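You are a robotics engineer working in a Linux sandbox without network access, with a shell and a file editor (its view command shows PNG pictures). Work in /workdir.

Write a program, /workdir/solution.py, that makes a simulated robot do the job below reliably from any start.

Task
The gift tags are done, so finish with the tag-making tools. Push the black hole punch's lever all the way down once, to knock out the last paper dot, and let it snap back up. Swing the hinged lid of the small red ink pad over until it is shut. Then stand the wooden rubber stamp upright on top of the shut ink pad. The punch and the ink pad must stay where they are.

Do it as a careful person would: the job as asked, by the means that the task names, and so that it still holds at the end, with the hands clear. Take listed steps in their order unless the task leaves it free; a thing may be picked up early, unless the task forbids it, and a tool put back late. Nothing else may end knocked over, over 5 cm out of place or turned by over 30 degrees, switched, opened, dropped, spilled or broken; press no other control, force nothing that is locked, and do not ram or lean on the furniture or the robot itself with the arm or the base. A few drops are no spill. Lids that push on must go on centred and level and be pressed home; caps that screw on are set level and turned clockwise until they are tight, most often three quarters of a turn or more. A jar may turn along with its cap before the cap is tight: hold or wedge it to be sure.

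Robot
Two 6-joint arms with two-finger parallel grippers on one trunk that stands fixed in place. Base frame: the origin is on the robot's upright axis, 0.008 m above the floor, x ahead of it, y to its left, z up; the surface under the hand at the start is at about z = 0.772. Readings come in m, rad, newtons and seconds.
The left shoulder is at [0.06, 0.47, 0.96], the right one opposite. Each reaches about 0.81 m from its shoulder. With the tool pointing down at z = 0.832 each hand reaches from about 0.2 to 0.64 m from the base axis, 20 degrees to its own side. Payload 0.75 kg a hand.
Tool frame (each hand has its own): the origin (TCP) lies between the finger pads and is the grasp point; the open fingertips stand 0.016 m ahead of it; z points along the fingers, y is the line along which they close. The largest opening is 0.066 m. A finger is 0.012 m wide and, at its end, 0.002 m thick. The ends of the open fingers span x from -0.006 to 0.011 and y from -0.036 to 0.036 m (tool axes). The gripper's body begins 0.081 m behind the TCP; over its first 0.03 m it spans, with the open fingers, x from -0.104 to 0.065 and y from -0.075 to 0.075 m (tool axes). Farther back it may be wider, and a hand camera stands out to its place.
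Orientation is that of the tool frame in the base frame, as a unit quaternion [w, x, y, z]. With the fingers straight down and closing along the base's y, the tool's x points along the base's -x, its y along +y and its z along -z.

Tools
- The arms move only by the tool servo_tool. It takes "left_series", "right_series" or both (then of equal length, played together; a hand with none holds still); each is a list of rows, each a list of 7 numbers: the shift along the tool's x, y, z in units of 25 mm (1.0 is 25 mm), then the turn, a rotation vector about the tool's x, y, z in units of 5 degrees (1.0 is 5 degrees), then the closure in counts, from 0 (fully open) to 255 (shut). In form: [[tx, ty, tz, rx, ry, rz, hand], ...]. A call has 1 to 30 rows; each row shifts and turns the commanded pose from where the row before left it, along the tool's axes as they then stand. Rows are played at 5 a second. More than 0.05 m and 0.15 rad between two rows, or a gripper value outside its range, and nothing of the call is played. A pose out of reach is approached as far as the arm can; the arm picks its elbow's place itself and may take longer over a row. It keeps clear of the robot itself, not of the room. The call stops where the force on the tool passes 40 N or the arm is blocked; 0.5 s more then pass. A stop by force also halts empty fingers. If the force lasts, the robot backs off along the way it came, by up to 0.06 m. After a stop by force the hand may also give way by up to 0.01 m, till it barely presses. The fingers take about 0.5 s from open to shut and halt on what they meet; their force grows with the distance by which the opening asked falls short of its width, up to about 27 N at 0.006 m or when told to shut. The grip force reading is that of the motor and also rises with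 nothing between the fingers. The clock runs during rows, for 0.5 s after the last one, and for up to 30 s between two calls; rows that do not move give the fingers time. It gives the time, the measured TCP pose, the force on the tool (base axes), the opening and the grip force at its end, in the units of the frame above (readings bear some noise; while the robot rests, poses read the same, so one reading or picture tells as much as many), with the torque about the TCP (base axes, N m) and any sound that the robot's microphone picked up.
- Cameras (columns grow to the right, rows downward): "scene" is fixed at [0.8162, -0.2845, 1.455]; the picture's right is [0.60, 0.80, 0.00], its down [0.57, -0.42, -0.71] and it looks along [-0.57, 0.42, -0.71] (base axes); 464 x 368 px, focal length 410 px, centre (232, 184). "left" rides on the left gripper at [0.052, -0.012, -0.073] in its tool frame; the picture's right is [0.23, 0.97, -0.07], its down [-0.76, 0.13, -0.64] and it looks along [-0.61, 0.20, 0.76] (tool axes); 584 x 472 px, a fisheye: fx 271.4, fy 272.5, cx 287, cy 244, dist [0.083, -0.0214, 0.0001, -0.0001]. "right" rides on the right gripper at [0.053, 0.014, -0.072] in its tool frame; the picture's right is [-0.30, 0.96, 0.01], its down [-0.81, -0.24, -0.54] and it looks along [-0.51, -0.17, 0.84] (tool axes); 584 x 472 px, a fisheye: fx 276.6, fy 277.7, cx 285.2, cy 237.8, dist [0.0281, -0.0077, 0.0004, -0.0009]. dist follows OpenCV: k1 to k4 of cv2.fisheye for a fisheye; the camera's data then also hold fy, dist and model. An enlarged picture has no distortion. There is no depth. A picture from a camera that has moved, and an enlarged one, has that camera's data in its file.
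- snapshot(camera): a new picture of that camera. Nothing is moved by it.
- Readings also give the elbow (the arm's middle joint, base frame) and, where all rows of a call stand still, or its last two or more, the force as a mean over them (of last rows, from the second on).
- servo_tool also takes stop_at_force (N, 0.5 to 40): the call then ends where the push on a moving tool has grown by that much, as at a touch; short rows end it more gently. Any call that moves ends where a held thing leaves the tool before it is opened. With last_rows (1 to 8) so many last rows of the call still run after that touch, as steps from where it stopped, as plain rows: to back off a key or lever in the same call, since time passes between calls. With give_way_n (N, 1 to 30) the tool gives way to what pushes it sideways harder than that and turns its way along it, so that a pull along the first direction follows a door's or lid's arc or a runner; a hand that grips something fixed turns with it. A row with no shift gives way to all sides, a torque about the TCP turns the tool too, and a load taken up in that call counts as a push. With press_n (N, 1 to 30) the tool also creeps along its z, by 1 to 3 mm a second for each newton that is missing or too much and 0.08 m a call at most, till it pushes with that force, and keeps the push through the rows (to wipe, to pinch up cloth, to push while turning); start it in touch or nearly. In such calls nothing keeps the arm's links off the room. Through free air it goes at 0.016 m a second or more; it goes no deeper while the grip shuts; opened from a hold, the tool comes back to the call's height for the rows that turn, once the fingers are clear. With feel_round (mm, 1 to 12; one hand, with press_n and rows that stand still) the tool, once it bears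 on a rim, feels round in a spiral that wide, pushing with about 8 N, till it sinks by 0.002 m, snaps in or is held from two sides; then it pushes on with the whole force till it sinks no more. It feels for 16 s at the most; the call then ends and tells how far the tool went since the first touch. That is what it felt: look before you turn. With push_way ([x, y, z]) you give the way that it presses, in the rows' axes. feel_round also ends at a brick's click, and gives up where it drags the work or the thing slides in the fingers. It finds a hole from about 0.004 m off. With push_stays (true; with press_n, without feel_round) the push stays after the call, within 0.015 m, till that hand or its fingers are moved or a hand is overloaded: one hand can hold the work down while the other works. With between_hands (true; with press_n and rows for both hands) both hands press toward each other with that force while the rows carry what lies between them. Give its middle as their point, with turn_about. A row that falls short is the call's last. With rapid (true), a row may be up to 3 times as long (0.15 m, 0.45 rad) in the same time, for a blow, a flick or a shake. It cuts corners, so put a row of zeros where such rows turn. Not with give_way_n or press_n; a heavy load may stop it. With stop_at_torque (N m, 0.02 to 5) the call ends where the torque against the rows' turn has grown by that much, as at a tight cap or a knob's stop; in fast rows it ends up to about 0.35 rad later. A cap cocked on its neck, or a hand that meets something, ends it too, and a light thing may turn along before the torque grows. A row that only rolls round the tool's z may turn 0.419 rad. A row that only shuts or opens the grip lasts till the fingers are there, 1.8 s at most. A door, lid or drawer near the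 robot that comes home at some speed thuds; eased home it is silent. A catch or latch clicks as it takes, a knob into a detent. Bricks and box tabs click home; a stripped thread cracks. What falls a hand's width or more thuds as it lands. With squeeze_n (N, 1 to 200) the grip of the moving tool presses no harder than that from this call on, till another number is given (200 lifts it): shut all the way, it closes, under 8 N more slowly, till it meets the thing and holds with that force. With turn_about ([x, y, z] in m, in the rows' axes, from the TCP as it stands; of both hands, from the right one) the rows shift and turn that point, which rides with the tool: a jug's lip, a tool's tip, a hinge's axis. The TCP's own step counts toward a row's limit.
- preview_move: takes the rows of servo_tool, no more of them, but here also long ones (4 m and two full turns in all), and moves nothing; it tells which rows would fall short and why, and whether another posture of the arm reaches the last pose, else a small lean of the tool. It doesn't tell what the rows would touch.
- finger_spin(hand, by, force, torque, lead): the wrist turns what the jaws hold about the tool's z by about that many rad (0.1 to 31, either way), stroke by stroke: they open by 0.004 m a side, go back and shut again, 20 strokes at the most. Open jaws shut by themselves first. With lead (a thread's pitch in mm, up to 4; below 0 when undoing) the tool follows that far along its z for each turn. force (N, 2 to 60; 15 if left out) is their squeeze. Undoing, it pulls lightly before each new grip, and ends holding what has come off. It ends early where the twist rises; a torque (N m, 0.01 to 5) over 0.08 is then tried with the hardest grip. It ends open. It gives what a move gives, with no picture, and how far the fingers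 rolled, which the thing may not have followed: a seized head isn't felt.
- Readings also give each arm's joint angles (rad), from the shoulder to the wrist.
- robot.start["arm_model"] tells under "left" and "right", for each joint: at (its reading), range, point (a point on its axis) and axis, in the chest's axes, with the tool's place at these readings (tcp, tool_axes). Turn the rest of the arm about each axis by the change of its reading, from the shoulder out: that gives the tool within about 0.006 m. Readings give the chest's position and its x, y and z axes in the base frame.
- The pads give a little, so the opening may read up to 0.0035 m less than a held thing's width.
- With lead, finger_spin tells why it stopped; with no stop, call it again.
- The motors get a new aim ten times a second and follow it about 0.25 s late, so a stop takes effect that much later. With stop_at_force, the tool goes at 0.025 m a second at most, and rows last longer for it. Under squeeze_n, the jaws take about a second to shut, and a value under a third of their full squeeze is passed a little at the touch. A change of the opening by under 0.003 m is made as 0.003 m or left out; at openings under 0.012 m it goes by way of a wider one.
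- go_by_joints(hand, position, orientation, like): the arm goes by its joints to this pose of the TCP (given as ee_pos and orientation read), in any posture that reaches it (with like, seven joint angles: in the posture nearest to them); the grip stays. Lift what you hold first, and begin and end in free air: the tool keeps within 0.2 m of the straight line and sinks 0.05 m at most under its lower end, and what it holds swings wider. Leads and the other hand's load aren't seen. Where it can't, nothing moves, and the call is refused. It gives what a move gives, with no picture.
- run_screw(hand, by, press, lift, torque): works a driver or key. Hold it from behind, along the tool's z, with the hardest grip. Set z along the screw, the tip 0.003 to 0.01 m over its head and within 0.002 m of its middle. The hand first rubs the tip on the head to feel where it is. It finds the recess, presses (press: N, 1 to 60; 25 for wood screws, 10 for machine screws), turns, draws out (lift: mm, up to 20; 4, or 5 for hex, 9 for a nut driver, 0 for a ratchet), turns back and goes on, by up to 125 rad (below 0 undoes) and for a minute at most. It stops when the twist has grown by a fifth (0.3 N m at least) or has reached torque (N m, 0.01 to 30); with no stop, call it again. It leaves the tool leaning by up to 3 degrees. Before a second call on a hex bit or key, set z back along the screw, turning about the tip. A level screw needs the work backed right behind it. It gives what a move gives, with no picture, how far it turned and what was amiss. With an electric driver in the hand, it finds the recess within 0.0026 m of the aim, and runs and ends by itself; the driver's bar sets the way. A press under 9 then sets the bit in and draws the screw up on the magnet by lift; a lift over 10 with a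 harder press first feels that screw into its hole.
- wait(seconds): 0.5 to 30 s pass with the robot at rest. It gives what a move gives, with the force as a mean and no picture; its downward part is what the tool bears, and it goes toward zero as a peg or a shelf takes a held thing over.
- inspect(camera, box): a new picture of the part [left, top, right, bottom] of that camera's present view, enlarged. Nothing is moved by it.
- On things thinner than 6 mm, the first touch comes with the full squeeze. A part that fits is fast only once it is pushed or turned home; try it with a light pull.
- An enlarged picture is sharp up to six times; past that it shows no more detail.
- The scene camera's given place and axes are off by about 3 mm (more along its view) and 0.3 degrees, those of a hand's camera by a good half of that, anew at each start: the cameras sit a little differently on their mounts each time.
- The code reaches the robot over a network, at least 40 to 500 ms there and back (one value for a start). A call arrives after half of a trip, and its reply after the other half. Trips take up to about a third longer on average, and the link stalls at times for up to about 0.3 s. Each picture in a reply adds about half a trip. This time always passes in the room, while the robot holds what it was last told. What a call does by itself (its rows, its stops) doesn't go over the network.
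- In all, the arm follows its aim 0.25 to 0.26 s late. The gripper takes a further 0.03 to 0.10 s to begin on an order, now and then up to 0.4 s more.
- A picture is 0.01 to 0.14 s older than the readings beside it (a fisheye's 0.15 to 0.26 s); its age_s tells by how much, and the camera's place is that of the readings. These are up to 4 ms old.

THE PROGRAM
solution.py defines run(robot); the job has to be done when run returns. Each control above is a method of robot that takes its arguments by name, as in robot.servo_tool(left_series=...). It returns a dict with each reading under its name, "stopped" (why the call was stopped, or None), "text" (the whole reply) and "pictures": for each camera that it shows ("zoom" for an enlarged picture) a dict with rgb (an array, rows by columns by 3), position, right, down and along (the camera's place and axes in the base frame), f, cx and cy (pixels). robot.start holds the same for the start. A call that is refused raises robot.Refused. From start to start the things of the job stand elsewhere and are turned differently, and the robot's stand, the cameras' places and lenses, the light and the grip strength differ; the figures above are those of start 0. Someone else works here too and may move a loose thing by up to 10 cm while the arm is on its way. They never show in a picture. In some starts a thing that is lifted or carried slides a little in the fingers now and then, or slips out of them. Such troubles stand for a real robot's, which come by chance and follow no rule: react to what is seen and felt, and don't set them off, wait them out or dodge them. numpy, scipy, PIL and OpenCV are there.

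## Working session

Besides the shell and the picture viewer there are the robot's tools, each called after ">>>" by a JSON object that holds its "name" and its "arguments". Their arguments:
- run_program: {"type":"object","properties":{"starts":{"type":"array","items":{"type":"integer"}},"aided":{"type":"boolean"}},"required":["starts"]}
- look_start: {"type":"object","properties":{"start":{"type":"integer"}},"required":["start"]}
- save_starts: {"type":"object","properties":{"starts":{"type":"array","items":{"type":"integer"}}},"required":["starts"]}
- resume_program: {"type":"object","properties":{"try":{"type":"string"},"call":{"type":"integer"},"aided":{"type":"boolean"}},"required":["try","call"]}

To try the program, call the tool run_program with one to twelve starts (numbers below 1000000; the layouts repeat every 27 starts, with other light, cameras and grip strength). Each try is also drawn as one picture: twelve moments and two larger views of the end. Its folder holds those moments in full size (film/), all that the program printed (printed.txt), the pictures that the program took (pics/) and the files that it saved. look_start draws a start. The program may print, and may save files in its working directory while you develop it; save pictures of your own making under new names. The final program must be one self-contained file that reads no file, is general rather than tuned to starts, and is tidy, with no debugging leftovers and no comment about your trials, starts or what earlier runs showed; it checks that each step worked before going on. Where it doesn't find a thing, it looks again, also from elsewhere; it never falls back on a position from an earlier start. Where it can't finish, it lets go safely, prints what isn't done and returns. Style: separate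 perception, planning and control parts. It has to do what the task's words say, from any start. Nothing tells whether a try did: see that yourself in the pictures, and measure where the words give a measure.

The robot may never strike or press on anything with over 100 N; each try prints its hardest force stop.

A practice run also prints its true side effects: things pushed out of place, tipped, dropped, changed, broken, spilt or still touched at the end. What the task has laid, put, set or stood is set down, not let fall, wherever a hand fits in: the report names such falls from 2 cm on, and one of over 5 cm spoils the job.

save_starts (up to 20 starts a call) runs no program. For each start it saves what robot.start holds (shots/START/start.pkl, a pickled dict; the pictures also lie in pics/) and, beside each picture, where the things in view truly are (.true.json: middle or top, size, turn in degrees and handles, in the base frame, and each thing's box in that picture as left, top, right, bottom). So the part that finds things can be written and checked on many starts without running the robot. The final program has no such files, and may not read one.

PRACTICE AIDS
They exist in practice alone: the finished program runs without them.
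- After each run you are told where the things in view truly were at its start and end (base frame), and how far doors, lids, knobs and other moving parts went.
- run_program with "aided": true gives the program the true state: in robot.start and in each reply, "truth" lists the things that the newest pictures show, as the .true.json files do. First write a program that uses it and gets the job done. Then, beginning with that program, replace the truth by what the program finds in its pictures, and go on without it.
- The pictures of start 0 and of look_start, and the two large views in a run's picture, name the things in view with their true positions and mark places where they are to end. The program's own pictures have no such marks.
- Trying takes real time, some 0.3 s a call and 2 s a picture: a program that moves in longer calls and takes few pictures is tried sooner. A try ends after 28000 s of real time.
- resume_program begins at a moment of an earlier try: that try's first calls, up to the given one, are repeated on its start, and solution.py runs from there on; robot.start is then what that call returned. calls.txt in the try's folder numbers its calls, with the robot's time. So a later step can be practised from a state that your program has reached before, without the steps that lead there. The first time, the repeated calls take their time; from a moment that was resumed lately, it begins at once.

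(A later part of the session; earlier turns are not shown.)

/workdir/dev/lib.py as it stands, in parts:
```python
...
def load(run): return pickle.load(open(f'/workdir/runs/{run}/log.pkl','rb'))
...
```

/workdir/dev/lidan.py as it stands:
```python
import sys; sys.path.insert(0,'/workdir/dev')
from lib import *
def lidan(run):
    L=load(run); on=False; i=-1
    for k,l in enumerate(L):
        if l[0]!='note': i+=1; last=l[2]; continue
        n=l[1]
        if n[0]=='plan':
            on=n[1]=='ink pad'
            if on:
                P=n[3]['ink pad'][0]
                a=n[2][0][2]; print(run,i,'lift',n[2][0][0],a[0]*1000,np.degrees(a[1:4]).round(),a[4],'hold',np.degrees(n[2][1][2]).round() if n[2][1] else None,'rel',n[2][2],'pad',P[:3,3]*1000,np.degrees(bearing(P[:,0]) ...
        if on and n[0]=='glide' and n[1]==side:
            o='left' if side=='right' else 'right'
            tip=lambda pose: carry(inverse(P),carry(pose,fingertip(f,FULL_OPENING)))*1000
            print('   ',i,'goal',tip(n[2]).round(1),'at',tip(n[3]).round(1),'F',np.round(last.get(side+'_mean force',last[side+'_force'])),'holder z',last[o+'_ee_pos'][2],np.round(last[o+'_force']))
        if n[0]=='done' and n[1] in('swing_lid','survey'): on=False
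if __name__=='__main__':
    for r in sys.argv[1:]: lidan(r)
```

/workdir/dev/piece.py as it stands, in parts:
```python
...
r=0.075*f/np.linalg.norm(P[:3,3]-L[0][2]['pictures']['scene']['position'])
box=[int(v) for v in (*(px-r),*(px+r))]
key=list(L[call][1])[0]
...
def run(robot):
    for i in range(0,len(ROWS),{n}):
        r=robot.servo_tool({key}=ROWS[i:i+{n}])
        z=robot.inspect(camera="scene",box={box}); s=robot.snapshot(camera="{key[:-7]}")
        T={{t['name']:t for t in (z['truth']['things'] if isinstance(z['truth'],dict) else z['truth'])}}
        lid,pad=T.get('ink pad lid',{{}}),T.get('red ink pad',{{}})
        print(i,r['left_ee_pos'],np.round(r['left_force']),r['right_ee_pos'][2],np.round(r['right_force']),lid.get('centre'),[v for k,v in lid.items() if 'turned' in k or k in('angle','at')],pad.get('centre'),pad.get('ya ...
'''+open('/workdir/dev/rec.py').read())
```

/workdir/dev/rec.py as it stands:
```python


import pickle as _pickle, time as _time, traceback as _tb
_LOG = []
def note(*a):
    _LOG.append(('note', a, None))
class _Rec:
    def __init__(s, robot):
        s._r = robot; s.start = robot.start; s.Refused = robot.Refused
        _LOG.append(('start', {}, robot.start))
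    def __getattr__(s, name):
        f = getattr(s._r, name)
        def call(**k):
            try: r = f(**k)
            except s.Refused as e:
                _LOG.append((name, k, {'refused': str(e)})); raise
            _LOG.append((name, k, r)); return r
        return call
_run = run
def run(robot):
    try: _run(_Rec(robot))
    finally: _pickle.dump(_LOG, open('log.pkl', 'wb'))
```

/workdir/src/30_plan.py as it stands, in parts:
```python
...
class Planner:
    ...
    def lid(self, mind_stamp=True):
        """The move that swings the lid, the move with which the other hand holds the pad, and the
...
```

>>> {"name": "run_program", "arguments": {"starts": [18,19,21,53,80,13,20]}}

```text
start 18: the program ran to its end; ended at 238 s after 109 calls; force stops 0; side effects: none; picture: runs/016_start18/film.png
truly, at the start (base frame, m): hole punch lever middle [0.439, 0.162, 0.832], turned to -0.0 degrees (shut 0.0, open 16.0); ink pad lid middle [0.439, -0.047, 0.788], turned to -0.0 degrees (shut 0.0, open 180.0); rubber stamp middle [0.467, -0.163, 0.816], turned 173.0 degrees; red ink pad middle [0.432, 0.009, 0.785], turned -173.0 degrees; hole punch middle [0.448, 0.161, 0.795], turned -94.0 degrees; fox card middle [0.555, -0.116, 0.778], turned -69.0 degrees; paper hat cutout middle [0.59, -0.055, 0.778], turned 94.0 degrees; frosted paper sprig middle [0.617, -0.122, 0.777], turned 47.0 degrees; paper deer cutout middle [0.64, -0.139, 0.778], turned 25.0 degrees; plywood sledge shape middle [0.622, -0.03, 0.779], turned 71.0 degrees; paper baubles cutout middle [0.638, -0.064, 0.778], turned -129.0 degrees; paper poinsettia middle [0.625, -0.027, 0.777], turned 64.0 degrees; foam tape roll middle [0.608, 0.037, 0.782], turned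 -89.0 degrees; paper leaf middle [0.666, -0.094, 0.778], turned -34.0 degrees; paper leaf middle [0.671, -0.121, 0.778], turned -128.0 degrees; paper snowball cutout middle [0.657, -0.052, 0.777], turned 13.0 degrees
truly, at the end (base frame, m): hole punch lever middle [0.439, 0.162, 0.832], turned to -0.0 degrees (shut 0.0, open 16.0); ink pad lid middle [0.431, 0.006, 0.792], turned to 180.0 degrees (shut 0.0, open 180.0); rubber stamp middle [0.433, 0.008, 0.833], turned -173.0 degrees; red ink pad middle [0.431, 0.007, 0.785], turned -173.0 degrees; hole punch middle [0.449, 0.161, 0.795], turned -94.0 degrees; fox card middle [0.555, -0.116, 0.778], turned -69.0 degrees
truly, parts that move: hole punch lever turns from 0 (shut) to 16 (open) degrees: -0 at the start, -0 to 16 on the way, -0 at the end; ink pad lid turns from 0 (shut) to 180 (open) degrees: -0 at the start, -0 to 180 on the way, 180 at the end
Done: the punch was pressed once, and the stamp stands on the shut ink pad.

start 19: the program ran to its end; ended at 276 s after 129 calls; force stops 0; side effects: none; picture: runs/016_start19/film.png
truly, at the start (base frame, m): hole punch lever middle [0.464, 0.162, 0.83], turned to -0.0 degrees (shut 0.0, open 16.0); ink pad lid middle [0.409, 0.031, 0.783], turned to -0.0 degrees (shut 0.0, open 180.0); rubber stamp middle [0.418, -0.072, 0.812], turned 121.0 degrees; red ink pad middle [0.355, 0.047, 0.781], turned -107.0 degrees; fox card middle [0.543, -0.175, 0.773], turned -50.0 degrees; paper hat cutout middle [0.582, -0.071, 0.774], turned 68.0 degrees; hole punch middle [0.475, 0.163, 0.791], turned -83.0 degrees; frosted paper sprig middle [0.605, -0.145, 0.773], turned 41.0 degrees; plywood sledge shape middle [0.619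, -0.054, 0.775], turned 65.0 degrees; paper poinsettia middle [0.623, -0.051, 0.773], turned 58.0 degrees; foam tape roll middle [0.613, 0.014, 0.777], turned -95.0 degrees; paper baubles cutout middle [0.632, -0.09, 0.774], turned -135.0 degrees; paper deer cutout middle [0.626, -0.165, 0.774], turned 18.0 degrees; paper poinsettia middle [0.641, -0.037, 0.774], turned -19.0 degrees; paper poinsettia middle [0.653, -0.06, 0.773], turned -6.0 degrees; small paper poinsettia middle [0.662, -0.08, 0.774], turned 83.0 degrees
truly, at the end (base frame, m): hole punch lever middle [0.464, 0.162, 0.83], turned to -0.0 degrees (shut 0.0, open 16.0); ink pad lid middle [0.356, 0.044, 0.788], turned to 180.0 degrees (shut 0.0, open 180.0); rubber stamp middle [0.36, 0.042, 0.829], turned -108.0 degrees; red ink pad middle [0.355, 0.045, 0.781], turned -109.0 degrees; hole punch middle [0.475, 0.163, 0.791], turned -83.0 degrees; fox card middle [0.543, -0.175, 0.773], turned -50.0 degrees
truly, parts that move: hole punch lever turns from 0 (shut) to 16 (open) degrees: -0 at the start, -0 to 16 on the way, -0 at the end; ink pad lid turns from 0 (shut) to 180 (open) degrees: -0 at the start, -0 to 180 on the way, 180 at the end
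Done: the punch was pressed once, and the stamp stands on the shut ink pad.

start 21: the program ran to its end; ended at 233 s after 110 calls; force stops 0; side effects: none; picture: runs/016_start21/film.png
truly, at the start (base frame, m): hole punch lever middle [0.459, 0.167, 0.835], turned to -0.0 degrees (shut 0.0, open 16.0); ink pad lid middle [0.29, -0.072, 0.791], turned to -0.0 degrees (shut 0.0, open 180.0); rubber stamp middle [0.333, -0.186, 0.82], turned 153.0 degrees; red ink pad middle [0.345, -0.064, 0.789], turned 99.0 degrees; hole punch middle [0.468, 0.165, 0.799], turned -103.0 degrees; greeting card middle [0.607, 0.201, 0.781], turned -91.0 degrees; foam tape roll middle [0.623, 0.027, 0.785], turned -91.0 degrees; paper hat cutout middle [0.594, -0.057, 0.782], turned 72.0 degrees; plywood sledge shape middle [0.634, -0.041, 0.783], turned 69.0 degrees; paper poinsettia middle [0.637, -0.038, 0.781], turned 62.0 degrees; fox card middle [0.579, -0.126, 0.781], turned -49.0 degrees; paper poinsettia middle [0.654, -0.023, 0.781], turned -15.0 degrees; paper baubles cutout middle [0.649, -0.076, 0.782], turned -131.0 degrees; paper poinsettia middle [0.668, -0.044, 0.781], turned -2.0 degrees; frosted paper sprig middle [0.625, -0.132, 0.781], turned 45.0 degrees; small paper poinsettia middle [0.678, -0.064, 0.782], turned 87.0 degrees
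truly, at the end (base frame, m): hole punch lever middle [0.459, 0.167, 0.835], turned to -0.0 degrees (shut 0.0, open 16.0); ink pad lid middle [0.347, -0.062, 0.796], turned to 180.0 degrees (shut 0.0, open 180.0); rubber stamp middle [0.348, -0.058, 0.837], turned 93.0 degrees; red ink pad middle [0.348, -0.062, 0.789], turned 96.0 degrees; hole punch middle [0.468, 0.165, 0.799], turned -103.0 degrees; greeting card middle [0.607, 0.201, 0.781], turned -91.0 degrees
truly, parts that move: hole punch lever turns from 0 (shut) to 16 (open) degrees: -0 at the start, -0 to 16 on the way, -0 at the end; ink pad lid turns from 0 (shut) to 180 (open) degrees: -0 at the start, -0 to 180 on the way, 180 at the end
Done: the punch was pressed once, and the stamp stands on the shut ink pad.

start 53: the program ran to its end; ended at 269 s after 116 calls; force stops 1, the hardest at 40 N; side effects: none; picture: runs/016_start53/film.png
truly, at the start (base frame, m): hole punch lever middle [0.484, 0.134, 0.842], turned to -0.0 degrees (shut 0.0, open 16.0); ink pad lid middle [0.533, 0.026, 0.797], turned to -0.0 degrees (shut 0.0, open 180.0); rubber stamp middle [0.469, -0.225, 0.825], turned 145.0 degrees; red ink pad middle [0.532, -0.03, 0.794], turned -1.0 degrees; hole punch middle [0.494, 0.132, 0.805], turned -102.0 degrees; greeting card middle [0.635, 0.138, 0.787], turned -89.0 degrees; foam tape roll middle [0.632, -0.037, 0.791], turned -96.0 degrees; fox card middle [0.573, -0.177, 0.787], turned -34.0 degrees; paper hat cutout middle [0.593, -0.12, 0.787], turned 103.0 degrees; paper poinsettia middle [0.64, -0.102, 0.787], turned 56.0 degrees; plywood sledge shape middle [0.637, -0.105, 0.789], turned 64.0 degrees; frosted paper sprig middle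 [0.62, -0.195, 0.787], turned 39.0 degrees
truly, at the end (base frame, m): hole punch lever middle [0.485, 0.134, 0.842], turned to -0.0 degrees (shut 0.0, open 16.0); ink pad lid middle [0.533, -0.029, 0.802], turned to 180.0 degrees (shut 0.0, open 180.0); rubber stamp middle [0.535, -0.03, 0.843], turned 176.0 degrees; red ink pad middle [0.533, -0.031, 0.794], turned 0.0 degrees; hole punch middle [0.495, 0.132, 0.805], turned -102.0 degrees; fox card middle [0.573, -0.177, 0.787], turned -34.0 degrees
truly, parts that move: hole punch lever turns from 0 (shut) to 16 (open) degrees: -0 at the start, -0 to 16 on the way, -0 at the end; ink pad lid turns from 0 (shut) to 180 (open) degrees: -0 at the start, -0 to 180 on the way, 180 at the end
Done: the punch was pressed once, and the stamp stands on the shut ink pad.

start 80: the program ran to its end; ended at 225 s after 105 calls; force stops 0; side effects: none; picture: runs/016_start80/film.png
truly, at the start (base frame, m): hole punch lever middle [0.484, 0.134, 0.842], turned to -0.0 degrees (shut 0.0, open 16.0); ink pad lid middle [0.533, 0.026, 0.797], turned to -0.0 degrees (shut 0.0, open 180.0); rubber stamp middle [0.469, -0.225, 0.825], turned 145.0 degrees; red ink pad middle [0.532, -0.03, 0.794], turned -1.0 degrees; hole punch middle [0.494, 0.132, 0.805], turned -102.0 degrees; greeting card middle [0.635, 0.138, 0.787], turned -89.0 degrees; foam tape roll middle [0.632, -0.037, 0.791], turned -96.0 degrees; paper hat cutout middle [0.593, -0.12, 0.787], turned 103.0 degrees; fox card middle [0.573, -0.177, 0.787], turned -34.0 degrees
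truly, at the end (base frame, m): hole punch lever middle [0.484, 0.134, 0.842], turned to -0.0 degrees (shut 0.0, open 16.0); ink pad lid middle [0.534, -0.044, 0.802], turned to 180.0 degrees (shut 0.0, open 180.0); rubber stamp middle [0.531, -0.047, 0.843], turned -167.0 degrees; red ink pad middle [0.534, -0.046, 0.794], turned 13.0 degrees; hole punch middle [0.494, 0.132, 0.805], turned -102.0 degrees; fox card middle [0.573, -0.177, 0.787], turned -34.0 degrees
truly, parts that move: hole punch lever turns from 0 (shut) to 16 (open) degrees: -0 at the start, -0 to 16 on the way, -0 at the end; ink pad lid turns from 0 (shut) to 180 (open) degrees: -0 at the start, -0 to 180 on the way, 180 at the end
Done: the punch was pressed once, and the stamp stands on the shut ink pad.

start 13: the program ran to its end; ended at 234 s after 116 calls; force stops 0; side effects: none; picture: runs/016_start13/film.png
truly, at the start (base frame, m): hole punch lever middle [0.442, 0.128, 0.839], turned to -0.0 degrees (shut 0.0, open 16.0); ink pad lid middle [0.461, 0.022, 0.795], turned to -0.0 degrees (shut 0.0, open 180.0); rubber stamp middle [0.398, -0.274, 0.823], turned 19.0 degrees; red ink pad middle [0.444, -0.032, 0.792], turned -17.0 degrees; hole punch middle [0.452, 0.125, 0.802], turned -108.0 degrees; fox card middle [0.578, -0.214, 0.785], turned 169.0 degrees; paper hat cutout middle [0.589, -0.079, 0.785], turned 70.0 degrees; greeting card middle [0.583, 0.173, 0.784], turned -78.0 degrees; frosted paper sprig middle [0.636, -0.156, 0.784], turned 51.0 degrees; plywood sledge shape middle [0.634, -0.064, 0.787], turned 76.0 degrees; foam tape roll middle [0.615, 0.001, 0.789], turned -84.0 degrees; paper deer cutout middle [0.661, -0.172, 0.785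], turned 29.0 degrees; paper poinsettia middle [0.637, -0.061, 0.784], turned 69.0 degrees; paper baubles cutout middle [0.653, -0.097, 0.785], turned -125.0 degrees; paper poinsettia middle [0.652, -0.044, 0.785], turned -9.0 degrees; paper snowball cutout middle [0.67, -0.083, 0.785], turned 18.0 degrees
truly, at the end (base frame, m): hole punch lever middle [0.442, 0.128, 0.839], turned to -0.0 degrees (shut 0.0, open 16.0); ink pad lid middle [0.447, -0.029, 0.799], turned to 180.0 degrees (shut 0.0, open 180.0); rubber stamp middle [0.445, -0.03, 0.84], turned -22.0 degrees; red ink pad middle [0.447, -0.03, 0.792], turned -22.0 degrees; hole punch middle [0.452, 0.125, 0.802], turned -109.0 degrees; patterned paper sheet middle [0.579, 0.345, 0.785], its own corners [[0.512, 0.408, 0.785], [0.516, 0.278, 0.784], [0.646, 0.282, 0.784], [0.642, 0.412, 0.784]], 100% lying open; fox card middle [0.578, -0.214, 0.785], turned 169.0 degrees; greeting card middle [0.583, 0.173, 0.784], turned -78.0 degrees
truly, parts that move: hole punch lever turns from 0 (shut) to 16 (open) degrees: -0 at the start, -0 to 16 on the way, -0 at the end; ink pad lid turns from 0 (shut) to 180 (open) degrees: -0 at the start, -0 to 180 on the way, 180 at the end
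Done: the punch was pressed once, and the stamp stands on the shut ink pad.

start 20: the program ran to its end; ended at 369 s after 169 calls; force stops 0; side effects: none; picture: runs/016_start20/film.png
truly, at the start (base frame, m): hole punch lever middle [0.485, 0.195, 0.842], turned to -0.0 degrees (shut 0.0, open 16.0); ink pad lid middle [0.408, 0.0, 0.798], turned to -0.0 degrees (shut 0.0, open 180.0); rubber stamp middle [0.449, -0.21, 0.826], turned -36.0 degrees; red ink pad middle [0.457, 0.026, 0.795], turned 118.0 degrees; hole punch middle [0.493, 0.189, 0.805], turned -122.0 degrees; fox card middle [0.534, -0.159, 0.788], turned -104.0 degrees; paper hat cutout middle [0.599, -0.056, 0.788], turned 44.0 degrees; frosted paper sprig middle [0.629, -0.128, 0.787], turned 38.0 degrees; paper deer cutout middle [0.65, -0.149, 0.788], turned 16.0 degrees; plywood sledge shape middle [0.647, -0.037, 0.79], turned 63.0 degrees; paper baubles cutout middle [0.658, -0.074, 0.789], turned -138.0 degrees; paper poinsettia middle [0.65, -0.035, 0.787], turned 56.0 degrees; greeting card middle [0.653, 0.197, 0.787], turned -139.0 degrees; foam tape roll middle [0.643, 0.031, 0.792], turned -97.0 degrees; paper poinsettia middle [0.669, -0.022, 0.788], turned -22.0 degrees; paper poinsettia middle [0.681, -0.044, 0.788], turned -8.0 degrees
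truly, at the end (base frame, m): hole punch lever middle [0.485, 0.194, 0.842], turned to -0.0 degrees (shut 0.0, open 16.0); ink pad lid middle [0.489, 0.044, 0.802], turned to 180.0 degrees (shut 0.0, open 180.0); rubber stamp middle [0.488, 0.04, 0.844], turned -52.0 degrees; red ink pad middle [0.49, 0.045, 0.795], turned 127.0 degrees; hole punch middle [0.493, 0.189, 0.805], turned -122.0 degrees; fox card middle [0.534, -0.159, 0.788], turned -104.0 degrees; clear wrapper middle [0.572, -0.452, 0.793], its own corners [[0.539, -0.444, 0.787], [0.543, -0.469, 0.787], [0.605, -0.453, 0.787], [0.602, -0.438, 0.788]], 72% lying open
truly, parts that move: hole punch lever turns from 0 (shut) to 16 (open) degrees: -0 at the start, -0 to 16 on the way, -0 at the end; ink pad lid turns from 0 (shut) to 180 (open) degrees: -0 at the start, -0 to 180 on the way, 180 at the end
Trouble: the lid is still open.
Done: the punch was pressed once, and the stamp stands on the shut ink pad.
```

```bash
cd /workdir && python dev/lidan.py 016_start20 016_start80 | cut -c1-135 | grep -v "holder z 1.0.*xxx" | awk '/^016/{n=0} {n++; if(n==1||(n>=4&&n<=6)) print}'; python dev/tl.py 016_start53 | grep -B4 -A2 "passed" | cut -c1-100; python dev/tl.py 016_start20 66 84 | grep " t[0-9]" | cut -c1-45 | tr '\n' ';'; echo;  python dev/tl.py 016_start80 58 78 | grep " t[0-9]" | cut -c1-45 | tr '\n' ';'
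```

```text
016_start20 48 lift right [ 0. 83.  0.] [-90. -15.  58.] 1 hold [-246.   42.   45.] rel 12 pad [461.25  30.25 793.09] 118.1 swing 15
    64 goal [ 0.1 62.9 37. ] at [ 8.8 71.8 32.5] F [-11.  -7.  -9.] holder z 0.8294 [ 0.  4. 15.]
    70 goal [-0.  13.7 51.9] at [-0.5 14.7 51.5] F [-10. -18.   3.] holder z 0.8276 [ 4. -1. 14.]
    76 goal [ -0.1 -12.1  22.4] at [ -0.5 -11.4  21.3] F [-11. -18.   5.] holder z 1.042 [-1.  1. -2.]
016_start20 113 lift right [-22.  83.   0.] [-90.   0.  58.] 1 hold [-241.   32.   45.] rel 11 pad [475.5   40.   793.09] 115.1 swing 1
    129 goal [-22.4  62.7  37.6] at [-22.5  62.9  39.4] F [-1. -1. -7.] holder z 0.8262 [-16.  12.  18.]
    135 goal [-22.4  21.6  53.8] at [-23.2  22.   53.1] F [-10. -15.   5.] holder z 0.8264 [ 7. -4. 13.]
    141 goal [-22.4 -11.6  22.4] at [-23.1 -11.4  22.1] F [-11. -15.   7.] holder z 1.0441 [ 2. -1.  1.]
016_start80 47 lift left [-37.  63.   0.] [  0. -15.  44.] 1 hold [83. 52.  0.] rel 12 pad [536.   -29.   782.59] -0.4 swing 10
    66 goal [-24.6  64.5  25.5] at [-26.7  64.1  25.4] F [ -0.  -0. -10.] holder z 0.8168 [ 1. -0. 22.]
    72 goal [-24.1  20.4  47.6] at [-24.3  22.5  45. ] F [-13.  20.   2.] holder z 0.8175 [-6. -4. 11.]
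    77 goal [-24.1  -5.   22.1] at [-24.2  -2.   20.5] F [-14.  20.   5.] holder z 1.0402 [-1. -2. -2.]
41 t98 l n4 z854.8 F[-1  1 27] w0    short [ 2.26  0.51 -2.86] push 23
42 t100 l n4 z854.2 F[-15  13  26] w0    short [ 1.96  0.51 -2.26] push 26
43 t102 l n4 z853.9 F[-8  8 29] w0    short [ 2.06  0.51 -1.96] push 29
44 t103 l n4 z853.4 F[-11   9  30] w0    short [ 2.36  0.41 -1.46] push 32
45 t105 l n4 z863.6 F[ 8 -8 13] w0 stopped in row 4 (left hand): the force on the tool passed its li
46 t107 l n7 z933.2 F[ 1 -1 -8] w0    short [-0.56  0.49 -2.64] push 0
47 t109 l n3 z934.4 F[ 6 -5 -5] w66 
67 t137 l n4 z829.8 F[10  1  7] w0    short [;68 t140 l n10 z827.9 F[-6  3  6] w0    short ;69 t141 l n6 z827.6 F[ 3  0 14] w0    short [;70 t146 r n21 z877.8 F[-10 -18   3] w66    sh;71 t148 l n4 z827.7 F[-15   9   6] w0    shor;72 t150 l n10 z878.6 F[-4  1 -9] w0    short ;73 t157 l n30 z1042.4 F[ 12 -10   5] w0 ;74 t160 l n11 z1042.0 F[ 9 -8  7] w0    short;75 t162 l n3 z1042.0 F[-2  2 -1] w66 ;76 t166 r n16 z847.5 F[-11 -18   5] w66    sh;77 t167 r n4 z847.3 F[ -8 -14   5] w66    sho;78 t169 r n4 z845.4 F[ -9 -15   6] w66    sho;79 t170 r n4 z844.8 F[ -9 -15   5] w66    sho;80 t172 r n4 z844.6 F[-10 -17   8] w66    sho;81 t174 r n11 z924.9 F[ 2  3 -8] w66    short;84 t182 r n29 z1039.5 F[7 9 4] w66    short [;
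58 t127 l n4 z835.8 F[-11  13   5] w66    sho;59 t128 l n4 z837.0 F[-6  6  5] w66    short ;60 t130 l n4 z836.8 F[-4  6  4] w66    short ;61 t131 l n4 z835.0 F[-5  5  4] w66    short ;64 t134 l n5 z828.9 F[-6  8  5] w66    short ;65 t135 l n4 z827.8 F[ 1 -1  4] w66    short ;66 t139 l n14 z845.9 F[  0   0 -10] w66    sh;69 t142 r n6 z817.1 F[8 4 2] w0    short [-1.;70 t146 r n15 z818.5 F[-10  -5   5] w0    sho;71 t148 r n6 z817.5 F[-6 -4 11] w0    short [;72 t153 l n21 z865.1 F[-13  20   2] w66    sh;73 t154 r n4 z817.8 F[-17 -10   5] w0    shor;74 t157 r n10 z860.5 F[17 10 -7] w0    short ;75 t163 r n25 z1039.9 F[10  8  4] w0    short;76 t166 r n3 z1040.2 F[ 0 -1  0] w66 ;77 t170 l n16 z840.6 F[-14  20   5] w66    sh;78 t171 l n4 z839.5 F[-14  22   4] w66    sho;
```

```bash
cd /workdir && python - <<'E'
import sys; sys.path.insert(0,'dev')
from lib import *
L=load('014_start7'); print([t for t in [l for l in L if l[0]=='inspect'][0][2]['truth'] if t['name']=='ink pad lid'])
s=open('dev/piece.py').read()
a=s.index("        print(i,r['left_ee_pos']"); b=s.index("'''+open")
s=s[:a]+"        print([v for k,v in lid.items() if 'turn' in k or 'joint' in k or 'deg' in k],pad.get('centre',[0])[:2],pad.get('yaw'),end='; ')\n"+s[b:]
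open('dev/piece.py','w').write(s)
E
python dev/piece.py 016_start80 77 2
```

```text
[{'name': 'ink pad lid', 'centre': [0.357, -0.046, 0.781], 'moves': 'turns', 'axis': [0.45, 0.89, 0.0], 'pivot': [0.381, -0.059, 0.783], 'now': -0.0, 'shut_open': [0.0, 180.0]}]
```

```bash
cd /workdir && sed -i "s/\[v for k,v in lid.items() if 'turn' in k or 'joint' in k or 'deg' in k\]/lid.get('now')/" dev/piece.py && python dev/piece.py 016_start80 77 2
```

```text
(no output)
```

>>> {"name": "resume_program", "arguments": {"try": "016_start80", "call": 76, "aided": true}}

```text
start 80: the program crashed; ended at 167 s after 2 calls; force stops 0; side effects: ink pad lid is still touched; picture: runs/017_start80/film.png
truly, at the start (base frame, m): hole punch lever middle [0.484, 0.134, 0.842], turned to -0.0 degrees (shut 0.0, open 16.0); ink pad lid middle [0.533, 0.026, 0.797], turned to -0.0 degrees (shut 0.0, open 180.0); rubber stamp middle [0.469, -0.225, 0.825], turned 145.0 degrees; red ink pad middle [0.532, -0.03, 0.794], turned -1.0 degrees; hole punch middle [0.494, 0.132, 0.805], turned -102.0 degrees; greeting card middle [0.635, 0.138, 0.787], turned -89.0 degrees; foam tape roll middle [0.632, -0.037, 0.791], turned -96.0 degrees; paper hat cutout middle [0.593, -0.12, 0.787], turned 103.0 degrees; fox card middle [0.573, -0.177, 0.787], turned -34.0 degrees
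truly, at the end (base frame, m): hole punch lever middle [0.484, 0.134, 0.842], turned to -0.0 degrees (shut 0.0, open 16.0); ink pad lid middle [0.533, -0.015, 0.824], turned to 122.5 degrees (shut 0.0, open 180.0); rubber stamp middle [0.469, -0.225, 0.825], turned 145.0 degrees; red ink pad middle [0.533, -0.031, 0.794], turned -1.0 degrees; foam tape roll middle [0.632, -0.037, 0.791], turned -96.0 degrees; paper hat cutout middle [0.593, -0.12, 0.787], turned 103.0 degrees; hole punch middle [0.494, 0.132, 0.805], turned -102.0 degrees; paper poinsettia middle [0.64, -0.102, 0.787], turned 56.0 degrees; plywood sledge shape middle [0.637, -0.105, 0.789], turned 64.0 degrees; paper poinsettia middle [0.659, -0.089, 0.787], turned -21.0 degrees; fox card middle [0.573, -0.177, 0.787], turned -34.0 degrees; paper baubles cutout middle [0.649, -0.142, 0.788], turned -136.0 degrees; greeting card middle [0.635, 0.138, 0.787], turned -89.0 degrees; paper snowball cutout middle [0.669, -0.131, 0.787], turned 5.0 degrees; frosted paper sprig middle [0.62, -0.195, 0.787], turned 39.0 degrees; paper leaf middle [0.676, -0.16, 0.787], turned -89.0 degrees
truly, parts that move: hole punch lever turns from 0 (shut) to 16 (open) degrees: -0 at the start, -0 to 16 on the way, -0 at the end; ink pad lid turns from 0 (shut) to 180 (open) degrees: -0 at the start, -0 to 122.5 on the way, 122.5 at the end
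Traceback (most recent call last):
  File "solution.py", line 31, in run
    try: _run(_Rec(robot))
         ~~~~^^^^^^^^^^^^^
  File "solution.py", line 7, in run
    z=robot.inspect(camera="scene",box=[158, 275, 260, 376]); s=robot.snapshot(camera="left")
  File "solution.py", line 24, in call
    try: r = f(**k)
             ~^^^^^
Refused: 376 is not a number from 0 to 368
```

```bash
cd /workdir && sed -i 's/box=\[int(v) for v in (\*(px-r),\*(px+r))\]/box=[int(v) for v in np.clip([*(px-r),*(px+r)],0,[464,368,464,368])]/' dev/piece.py && python dev/piece.py 016_start80 77 2
```

```text
(no output)
```

>>> {"name": "resume_program", "arguments": {"try": "016_start80", "call": 76, "aided": true}}

```text
start 80: the program ran to its end; ended at 179 s after 24 calls; force stops 0; side effects: ink pad lid is still touched; picture: runs/018_start80/film.png
truly, at the start (base frame, m): hole punch lever middle [0.484, 0.134, 0.842], turned to -0.0 degrees (shut 0.0, open 16.0); ink pad lid middle [0.533, 0.026, 0.797], turned to -0.0 degrees (shut 0.0, open 180.0); rubber stamp middle [0.469, -0.225, 0.825], turned 145.0 degrees; red ink pad middle [0.532, -0.03, 0.794], turned -1.0 degrees; hole punch middle [0.494, 0.132, 0.805], turned -102.0 degrees; greeting card middle [0.635, 0.138, 0.787], turned -89.0 degrees; foam tape roll middle [0.632, -0.037, 0.791], turned -96.0 degrees; paper hat cutout middle [0.593, -0.12, 0.787], turned 103.0 degrees; fox card middle [0.573, -0.177, 0.787], turned -34.0 degrees
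truly, at the end (base frame, m): hole punch lever middle [0.484, 0.134, 0.842], turned to -0.0 degrees (shut 0.0, open 16.0); ink pad lid middle [0.533, -0.03, 0.803], turned to 178.1 degrees (shut 0.0, open 180.0); rubber stamp middle [0.469, -0.225, 0.825], turned 145.0 degrees; red ink pad middle [0.533, -0.032, 0.794], turned 0.0 degrees; foam tape roll middle [0.632, -0.037, 0.791], turned -96.0 degrees; paper hat cutout middle [0.593, -0.12, 0.787], turned 103.0 degrees; paper poinsettia middle [0.64, -0.102, 0.787], turned 56.0 degrees; plywood sledge shape middle [0.637, -0.105, 0.789], turned 64.0 degrees; paper poinsettia middle [0.659, -0.089, 0.787], turned -21.0 degrees; fox card middle [0.573, -0.177, 0.787], turned -34.0 degrees; hole punch middle [0.494, 0.132, 0.805], turned -102.0 degrees; paper baubles cutout middle [0.649, -0.142, 0.788], turned -136.0 degrees; paper poinsettia middle [0.671, -0.111, 0.787], turned -8.0 degrees; paper snowball cutout middle [0.669, -0.131, 0.787], turned 5.0 degrees; small paper poinsettia middle [0.678, -0.132, 0.788], turned 82.0 degrees; frosted paper sprig middle [0.62, -0.195, 0.787], turned 39.0 degrees
truly, parts that move: hole punch lever turns from 0 (shut) to 16 (open) degrees: -0 at the start, -0 to -0 on the way, -0 at the end; ink pad lid turns from 0 (shut) to 180 (open) degrees: -0 at the start, -0 to 178.1 on the way, 178.1 at the end
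122.5 [0.533, -0.031] -1.0; 131.9 [0.533, -0.031] -1.0; 141.3 [0.533, -0.031] -1.0; 150.9 [0.533, -0.031] 0.0; 162.6 [0.533, -0.032] 0.0; 172.8 [0.533, -0.032] 0.0; 177.9 [0.533, -0.032] 0.0; 178.1 [0.533, -0.032] 0.0;
```

```bash
cd /workdir && ls && ls src dev runs | head -120 && wc -l src/* && cat src/55_job.py
```

```text
dev
lst.py
mont.py
pics
runs
shots
solution.py
src
start0
v
dev:
an1.py
an10.py
an11.py
an12.py
an13.py
an14.py
an15.py
an16.py
an17.py
an18.py
an2.py
an3.py
an4.py
an5.py
an6.py
an7.py
an8.py
an9.py
base0.py
bite.py
cam0.py
dbg.py
ev.py
fing.py
lib.py
lidan.py
loc.pkl
loc0.py
mk.sh
piece.py
piecev.py
rec.py
shape.py
tl.py
views.pkl
x_catch.py
x_phys.py
x_survey.py

runs:
003_start0
003_start12
003_start15
003_start6
004_start0
004_start12
004_start5
005_start13
005_start22
005_start9
006_start1
006_start12
006_start15
006_start2
006_start24
006_start28
006_start3
006_start8
007_start0
007_start9
008_start0
008_start21
009_start0
010_start0
011_start11
011_start24
011_start7
012_start0
012_start1
012_start2
013_start10
013_start3
013_start4
013_start5
013_start6
013_start7
013_start8
013_start9
014_start7
015_start13
015_start14
015_start15
015_start16
015_start18
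015_start19
015_start21
015_start22
015_start26
015_start3
016_start13
016_start18
016_start19
016_start20
016_start21
016_start53
016_start80
017_start80
018_start80

src:
00_geometry.py
10_robot.py
20_views.py
22_calib.py
24_cues.py
26_things.py
28_eyes.py
30_plan.py
50_arm.py
55_job.py
  146 src/00_geometry.py
  125 src/10_robot.py
  241 src/20_views.py
   92 src/22_calib.py
   94 src/24_cues.py
  225 src/26_things.py
  107 src/28_eyes.py
  328 src/30_plan.py
  118 src/50_arm.py
  306 src/55_job.py
 1782 total
class Job:
    """The three steps, each planned from fresh pictures and checked when it is done."""

    def __init__(self, robot):
        self.arms = [Arm(robot, side) for side in SIDES]
        self.rests = {arm: rest_posture(arm.linkage, robot.start["pictures"]["scene"]) for arm in self.arms}
        self.eyes = Eyes(robot, self.arms)
        self.refusal = robot.Refused
        self.things, self.tours, self.pressed = {}, itertools.count(), False

    # ---- Moving about ----

    def other(self, arm):
        return self.arms[1 - self.arms.index(arm)]

    def goal_pose(self, arm):
        return self.eyes.calibration.true_pose(arm.linkage, arm.goal)

    def solids(self, without=None):
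        return [solid for kind, thing in self.things.items() if kind is not without for solid in thing.solids()]

    def travel(self, arm, joints):
        """Take the arm to a posture, round the things and the other arm. While a thing is not found, it may be anywhere."""
        if np.abs(joints - arm.goal).max() < 0.01:
            return
        if not arm.aim_known:
            arm.jump(arm.joints)
        unknown = [block((0.24, 0.7), (-0.5, 0.5), (0.7, TABLE_GUESS + 0.11))] if len(self.things) < 3 else []
        room = Room(self.eyes.table.height if self.eyes.table else TABLE_GUESS,
                    unknown + self.solids() + self.eyes.arm_solids(self.other(arm)))
        arm.follow(route(arm.goal, joints, partial(self.eyes.calibration.true_pose, arm.linkage), room, arm.opening), BRISK)

    def travel_to(self, arm, pose):
        self.travel(arm, self.eyes.calibration.joints_for(arm.linkage, pose, arm.linkage.solve(pose)))

    def glide(self, arm, poses, pace, within=None, push=0.0):
        """Take the hand through these true poses in straight lines; with `within`, precisely to the last."""
        last, path = self.goal_pose(arm), [arm.goal]
        for pose in poses:
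            twist = twist_between(last, pose)
            count = int(max(np.linalg.norm(twist[:3]) / 0.02, np.linalg.norm(twist[3:]) / 0.1)) + 1
            for share in np.linspace(0, 1, count + 1)[1:]:
                path.append(self.eyes.calibration.joints_for(arm.linkage, nudged(last, share * twist), path[-1]))
            last = pose
        arm.follow(path[1:], pace, push)
        if within:
            arm.settle(within)

    def feel_down(self, arm, step, count):
        """Lower the hand in small steps till it no longer follows. Tells whether it met something."""
        for _ in range(count):
            before = arm.read_pose[2, 3]
            self.glide(arm, [shifted(self.goal_pose(arm), -step * UP)], CREEPING)
            if before - arm.read_pose[2, 3] < 0.4 * step and arm.shortfall()[2] < -0.001:
                return True
        return False

    def back_off(self, arm):
        """Take a hand that is down among the things back along its fingers."""
        arm.ease()
        pose = self.goal_pose(arm)
        if self.eyes.table and pose[2, 3] < self.eyes.table.height + 0.1:
            self.glide(arm, [shifted(pose, -0.015 * pose[:3, 2]), shifted(pose, 0.03 * UP - 0.04 * pose[:3, 2])], CAREFUL)

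    def withdraw(self):
        for arm in sorted(self.arms, key=lambda arm: -arm.read_pose[2, 3]):
            self.travel(arm, self.rests[arm])
            arm.set_grip(OPEN)

    def let_go(self):
        """Set down what is held, and take both hands off the things."""
        for arm in self.arms:
            if arm.holds_knob():
                self.feel_down(arm, 0.004, 25)
                arm.set_grip(OPEN)
        for arm in sorted(self.arms, key=lambda arm: arm.push):
            self.back_off(arm)
        self.withdraw()

    # ---- Looking ----

    def tour(self):
        """The scene camera's overview, and each hand camera's shots from a few new viewpoints."""
        self.withdraw()
        shots, round_number = [], next(self.tours)
        for arm in self.arms:
            for joints in viewpoints(arm.linkage, round_number):
                self.travel(arm, joints)
                shots.append(self.eyes.shoot(arm))
            self.travel(arm, self.rests[arm])
        return self.eyes.overview(), shots

    def survey(self):
        """Look the whole table over and find all three things."""
        evidence = self.eyes.take_in(*self.tour())
        for kind in (Punch, Pad, Stamp):
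            thing = find(self.things.get(kind) or kind(frame(np.eye(3), [0.45, 0.0, self.eyes.table.height])), evidence)
            if thing is None or gone(thing, evidence[:1]):
                raise Trouble(f"the {kind.NAME} is nowhere to be seen")
            self.things[kind] = thing
        self.things[Punch], self.things[Pad] = with_size(self.things[Punch], evidence), with_swing(self.things[Pad], evidence)

    def look_again(self, arm, kind):
        """Measure one thing from close by, and see whether the others are where they were."""
        close = self.eyes.look(arm, self.things[kind].place)
        wide = close[:1] + self.eyes.look_round([thing.place for thing in self.things.values()])
        for each, thing in self.things.items():
            if each is kind or doubtful(thing, wide):
                found = (find(thing, close) if each is kind else None) or find(thing, wide)
                if found and np.linalg.norm(found.place - thing.place) < 0.13:
                    self.things[each] = found
                elif each is kind or gone(thing, wide):
                    raise Trouble(f"the {each.NAME} is no longer where it was")

    def planner(self):
        return Planner(self.arms, self.things, self.eyes.table)

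    def approach(self, kind, plan):
        """Make a plan and take its first move's arm to where that begins; plan anew for as
        long as things turn out to have been moved meanwhile."""
        for _ in range(5):
            before, planned = dict(self.things), plan(self.planner())
            if not planned:
                raise Trouble(f"the hands cannot get at the {kind.NAME}")
            arm = planned[0].arm
            self.travel(self.other(arm), self.rests[self.other(arm)])
            self.travel_to(arm, planned[0].path(self.things[kind])[0])
            self.look_again(arm, kind)
            if all(self.things[each].distance_from(thing) < 0.012 for each, thing in before.items()):
                return planned
        raise Trouble("the things do not stay put")

    # ---- The steps ----

    def press_punch(self):
        if not self.pressed:
            move, = self.approach(Punch, Planner.press)
            self.press_lever(move.arm, *move.path(self.things[Punch]))
            evidence = self.eyes.look(move.arm, self.things[Punch].place)
        else:
            evidence = self.eyes.take_in(*self.tour())
        if with_swing(self.things[Punch], evidence).swing > 0.6 * Punch.FULL_SWING:
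            raise Trouble("the lever has not come back up")

    def press_lever(self, arm, over, near, bottom):
        """Push harder and harder till the lever yields no more, then let it spring back."""
        arm.set_grip(SHUT)
        self.glide(arm, [near], CAREFUL, within=0.002)
        self.glide(arm, [bottom], CREEPING, push=8.0)
        heights = [np.inf] * 3 + [arm.read_pose[2, 3]]
        try:
            while heights[-4] - heights[-1] > 0.001 or arm.shortfall()[2] < -0.005:
                if arm.push > 45 or (np.linalg.norm(arm.force) > 35 and heights[-3] - heights[-1] < 0.001):
                    break
                arm.follow([arm.goal], CREEPING, push=arm.push + 3.0)
                heights.append(arm.read_pose[2, 3])
                self.pressed = arm.shortfall()[2] > -0.005
        except Stopped:
            pass
        self.glide(arm, [near, over], BRISK)
        arm.set_grip(OPEN)
        if not self.pressed:
            raise Trouble("the lever did not go all the way down")

    def shut_lid(self):
        if not self.things[Pad].shut:
            if self.planner().stamp_aside():
                self.move_stamp(*self.approach(Stamp, Planner.stamp_aside))
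            lift, hold, release = self.approach(Pad, Planner.lid)
            self.swing_lid(lift, hold, release)
            pad = replace(self.things[Pad], swing=Pad.FULL_SWING)
            evidence = self.eyes.look(lift.arm, pad.place)
            pad = with_swing(pad, evidence)
            if gone(pad, evidence):
                raise Trouble("the ink pad has shifted")
            self.things[Pad] = pad
            if not pad.shut:
                raise Trouble("the lid is still open")
        self.things[Pad] = replace(self.things[Pad], swing=Pad.FULL_SWING)

    def swing_lid(self, lift, hold, release):
        """The lid's hinge is stiffer than the light pad can stand up to, so the other hand holds
        the pad: hard and near the hinge at first, then at its front, out of the lid's way."""
        pad, arm = self.things[Pad], lift.arm
        if hold:
            over, near_rear, rear, near_front, front, away = hold.path(pad)
            self.hold_pad(hold.arm, over, near_rear, rear, 28.0 if pad.caught else 10.0)
        self.glide(arm, lift.path(pad)[:BESIDE + 1], CAREFUL, within=0.0012)
        self.things[Pad] = pad = fit(pad, self.eyes.look(arm, pad.place), SLIDING / 2)
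        poses = lift.path(pad)
        self.glide(arm, [poses[DOWN]], CREEPING, within=0.001)
        if hold:
            self.free_lid(arm, hold.arm, poses)
            hold.arm.ease()
            self.glide(hold.arm, [near_rear, near_front, front], CREEPING)
            hold.arm.follow([hold.arm.goal], CREEPING, push=10.0)
            self.glide(arm, poses[FREED:release + 1], CREEPING)
            hold.arm.ease()
            self.glide(hold.arm, [near_front, away], CAREFUL)
            self.things[Pad] = replace(pad, swing=lid_swing_at(release))
            self.travel(hold.arm, self.rests[hold.arm])
            hold.arm.set_grip(OPEN)
        self.glide(arm, poses[release:HOME + 1], CREEPING)
        self.feel_down(arm, 0.0015, 4)
        self.glide(arm, poses[-1:], CAREFUL)

    def free_lid(self, arm, holder, poses):
        """Get under the lid and lift it out of its catch, as hard as the held pad allows."""
        resting = holder.read_pose[2, 3]
        self.glide(arm, poses[UNDER:FREED + 1], CREEPING)
        while arm.shortfall()[2] > 0.008:
            holder.take(arm.reply)
            if arm.push < -11 or holder.read_pose[2, 3] > resting + 0.004:
                self.glide(arm, poses[FREED:BESIDE:-1], CREEPING)
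                raise Trouble("the lid does not come out of its catch")
            arm.follow([arm.goal], CREEPING, push=arm.push - 2.0)
        arm.ease()
        pad = self.things[Pad]
        if with_swing(pad, self.eyes.look(arm, pad.place)).caught:
            raise Trouble("the finger has slipped off the lid")

    def hold_pad(self, arm, over, near, on, push):
        arm.set_grip(SHUT)
        self.travel_to(arm, over)
        self.eyes.fix(*self.eyes.shoot(arm))
        self.glide(arm, [near], CAREFUL, within=0.0015)
        self.glide(arm, [on], CREEPING)
        arm.follow([arm.goal], CREEPING, push=min(push, 19.0))
        while arm.push < push and np.linalg.norm(arm.force) < 30:
            arm.follow([arm.goal], CREEPING, push=arm.push + 3.0)

    def stamp_stands(self):
        stamp, pad = self.things[Stamp], self.things[Pad]
        x, y, z = carry(inverse(pad.pose), stamp.place) - pad.TOP
        return stamp.tilt < 0.15 and abs(x) < 0.014 and abs(y) < 0.011 and abs(z) < 0.007

    def stand_stamp(self):
        for _ in range(4):
            if self.stamp_stands():
                self.withdraw()
                if gone(self.things[Stamp], self.eyes.look_round([self.things[Stamp].place])):
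                    break
                return
            pick, goal = self.approach(Stamp, Planner.stamp_to_pad)
            self.move_stamp(pick, goal)
        raise Trouble("the stamp does not stand on the ink pad")

    def move_stamp(self, pick, goal):
        stamp, arm = self.things[Stamp], pick.arm
        self.glide(arm, pick.path(stamp), CAREFUL, within=0.0015)
        arm.set_grip(SHUT)
        if not arm.holds_knob():
            arm.set_grip(OPEN)
            raise Trouble("the fingers have missed the stamp's knob")
        hand = self.eyes.hand_pose(arm)
        held = inverse(hand) @ stamp.pose
        self.glide(arm, carry_path(hand, goal, stamp)[:-2], CAREFUL)
        evidence = self.eyes.look(arm, goal[:3, 3])
        hand = self.eyes.hand_pose(arm)
        stamp = in_hand(replace(stamp, pose=hand @ held), hand, evidence)
        if not arm.holds_knob() or gone(stamp, evidence):
            raise Trouble("the stamp has slipped out of the fingers")
        goal = frame(upright(stamp.pose[:3, :3], goal[2, :3]), goal[:3, 3])
        down = carry_path(hand, goal, stamp)[-2]
        self.glide(arm, [shifted(down, 0.008 * UP)], CREEPING, within=0.002)
        self.glide(arm, [shifted(down, 0.001 * UP)], CREEPING)
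        if not self.feel_down(arm, 0.0025, 8):
            raise Trouble("the stamp has met nothing to stand on")
        self.glide(arm, [self.eyes.hand_pose(arm)], CREEPING)
        arm.set_grip(OPEN)
        self.glide(arm, carry_path(hand, goal, stamp)[-1:], CAREFUL)
        evidence = self.eyes.look(arm, goal[:3, 3])
        self.things[Stamp] = best_of([replace(stamp, pose=goal)], evidence, SLIDING)
        if gone(self.things[Stamp], evidence):
            raise Trouble("the stamp has not stayed where it was put")


def persevere(job, step):
    """Try a step a few times, with the hands clear and a new look round in between.
    Gives the last trouble, or None once the step has worked."""
    trouble = None
    for _ in range(4):
        try:
            if trouble and step != job.survey:
                job.survey()
            step()
            return None
        except (Trouble, job.refusal) as error:
            trouble = error
            print(f"Trouble: {error}.")
        try:
            job.let_go()
        except (Trouble, job.refusal) as error:
            print(f"Trouble in letting go: {error}.")
    return trouble


def run(robot):
    job = Job(robot)
    steps = [("finding the things", job.survey), ("pressing the hole punch", job.press_punch),
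             ("shutting the ink pad", job.shut_lid), ("standing the stamp on the ink pad", job.stand_stamp)]
    for number, (_, step) in enumerate(steps):
        if persevere(job, step):
            print("Not done: " + "; ".join(name for name, _ in steps[number:]) + ".")
            return
    print("Done: the punch was pressed once, and the stamp stands on the shut ink pad.")
```

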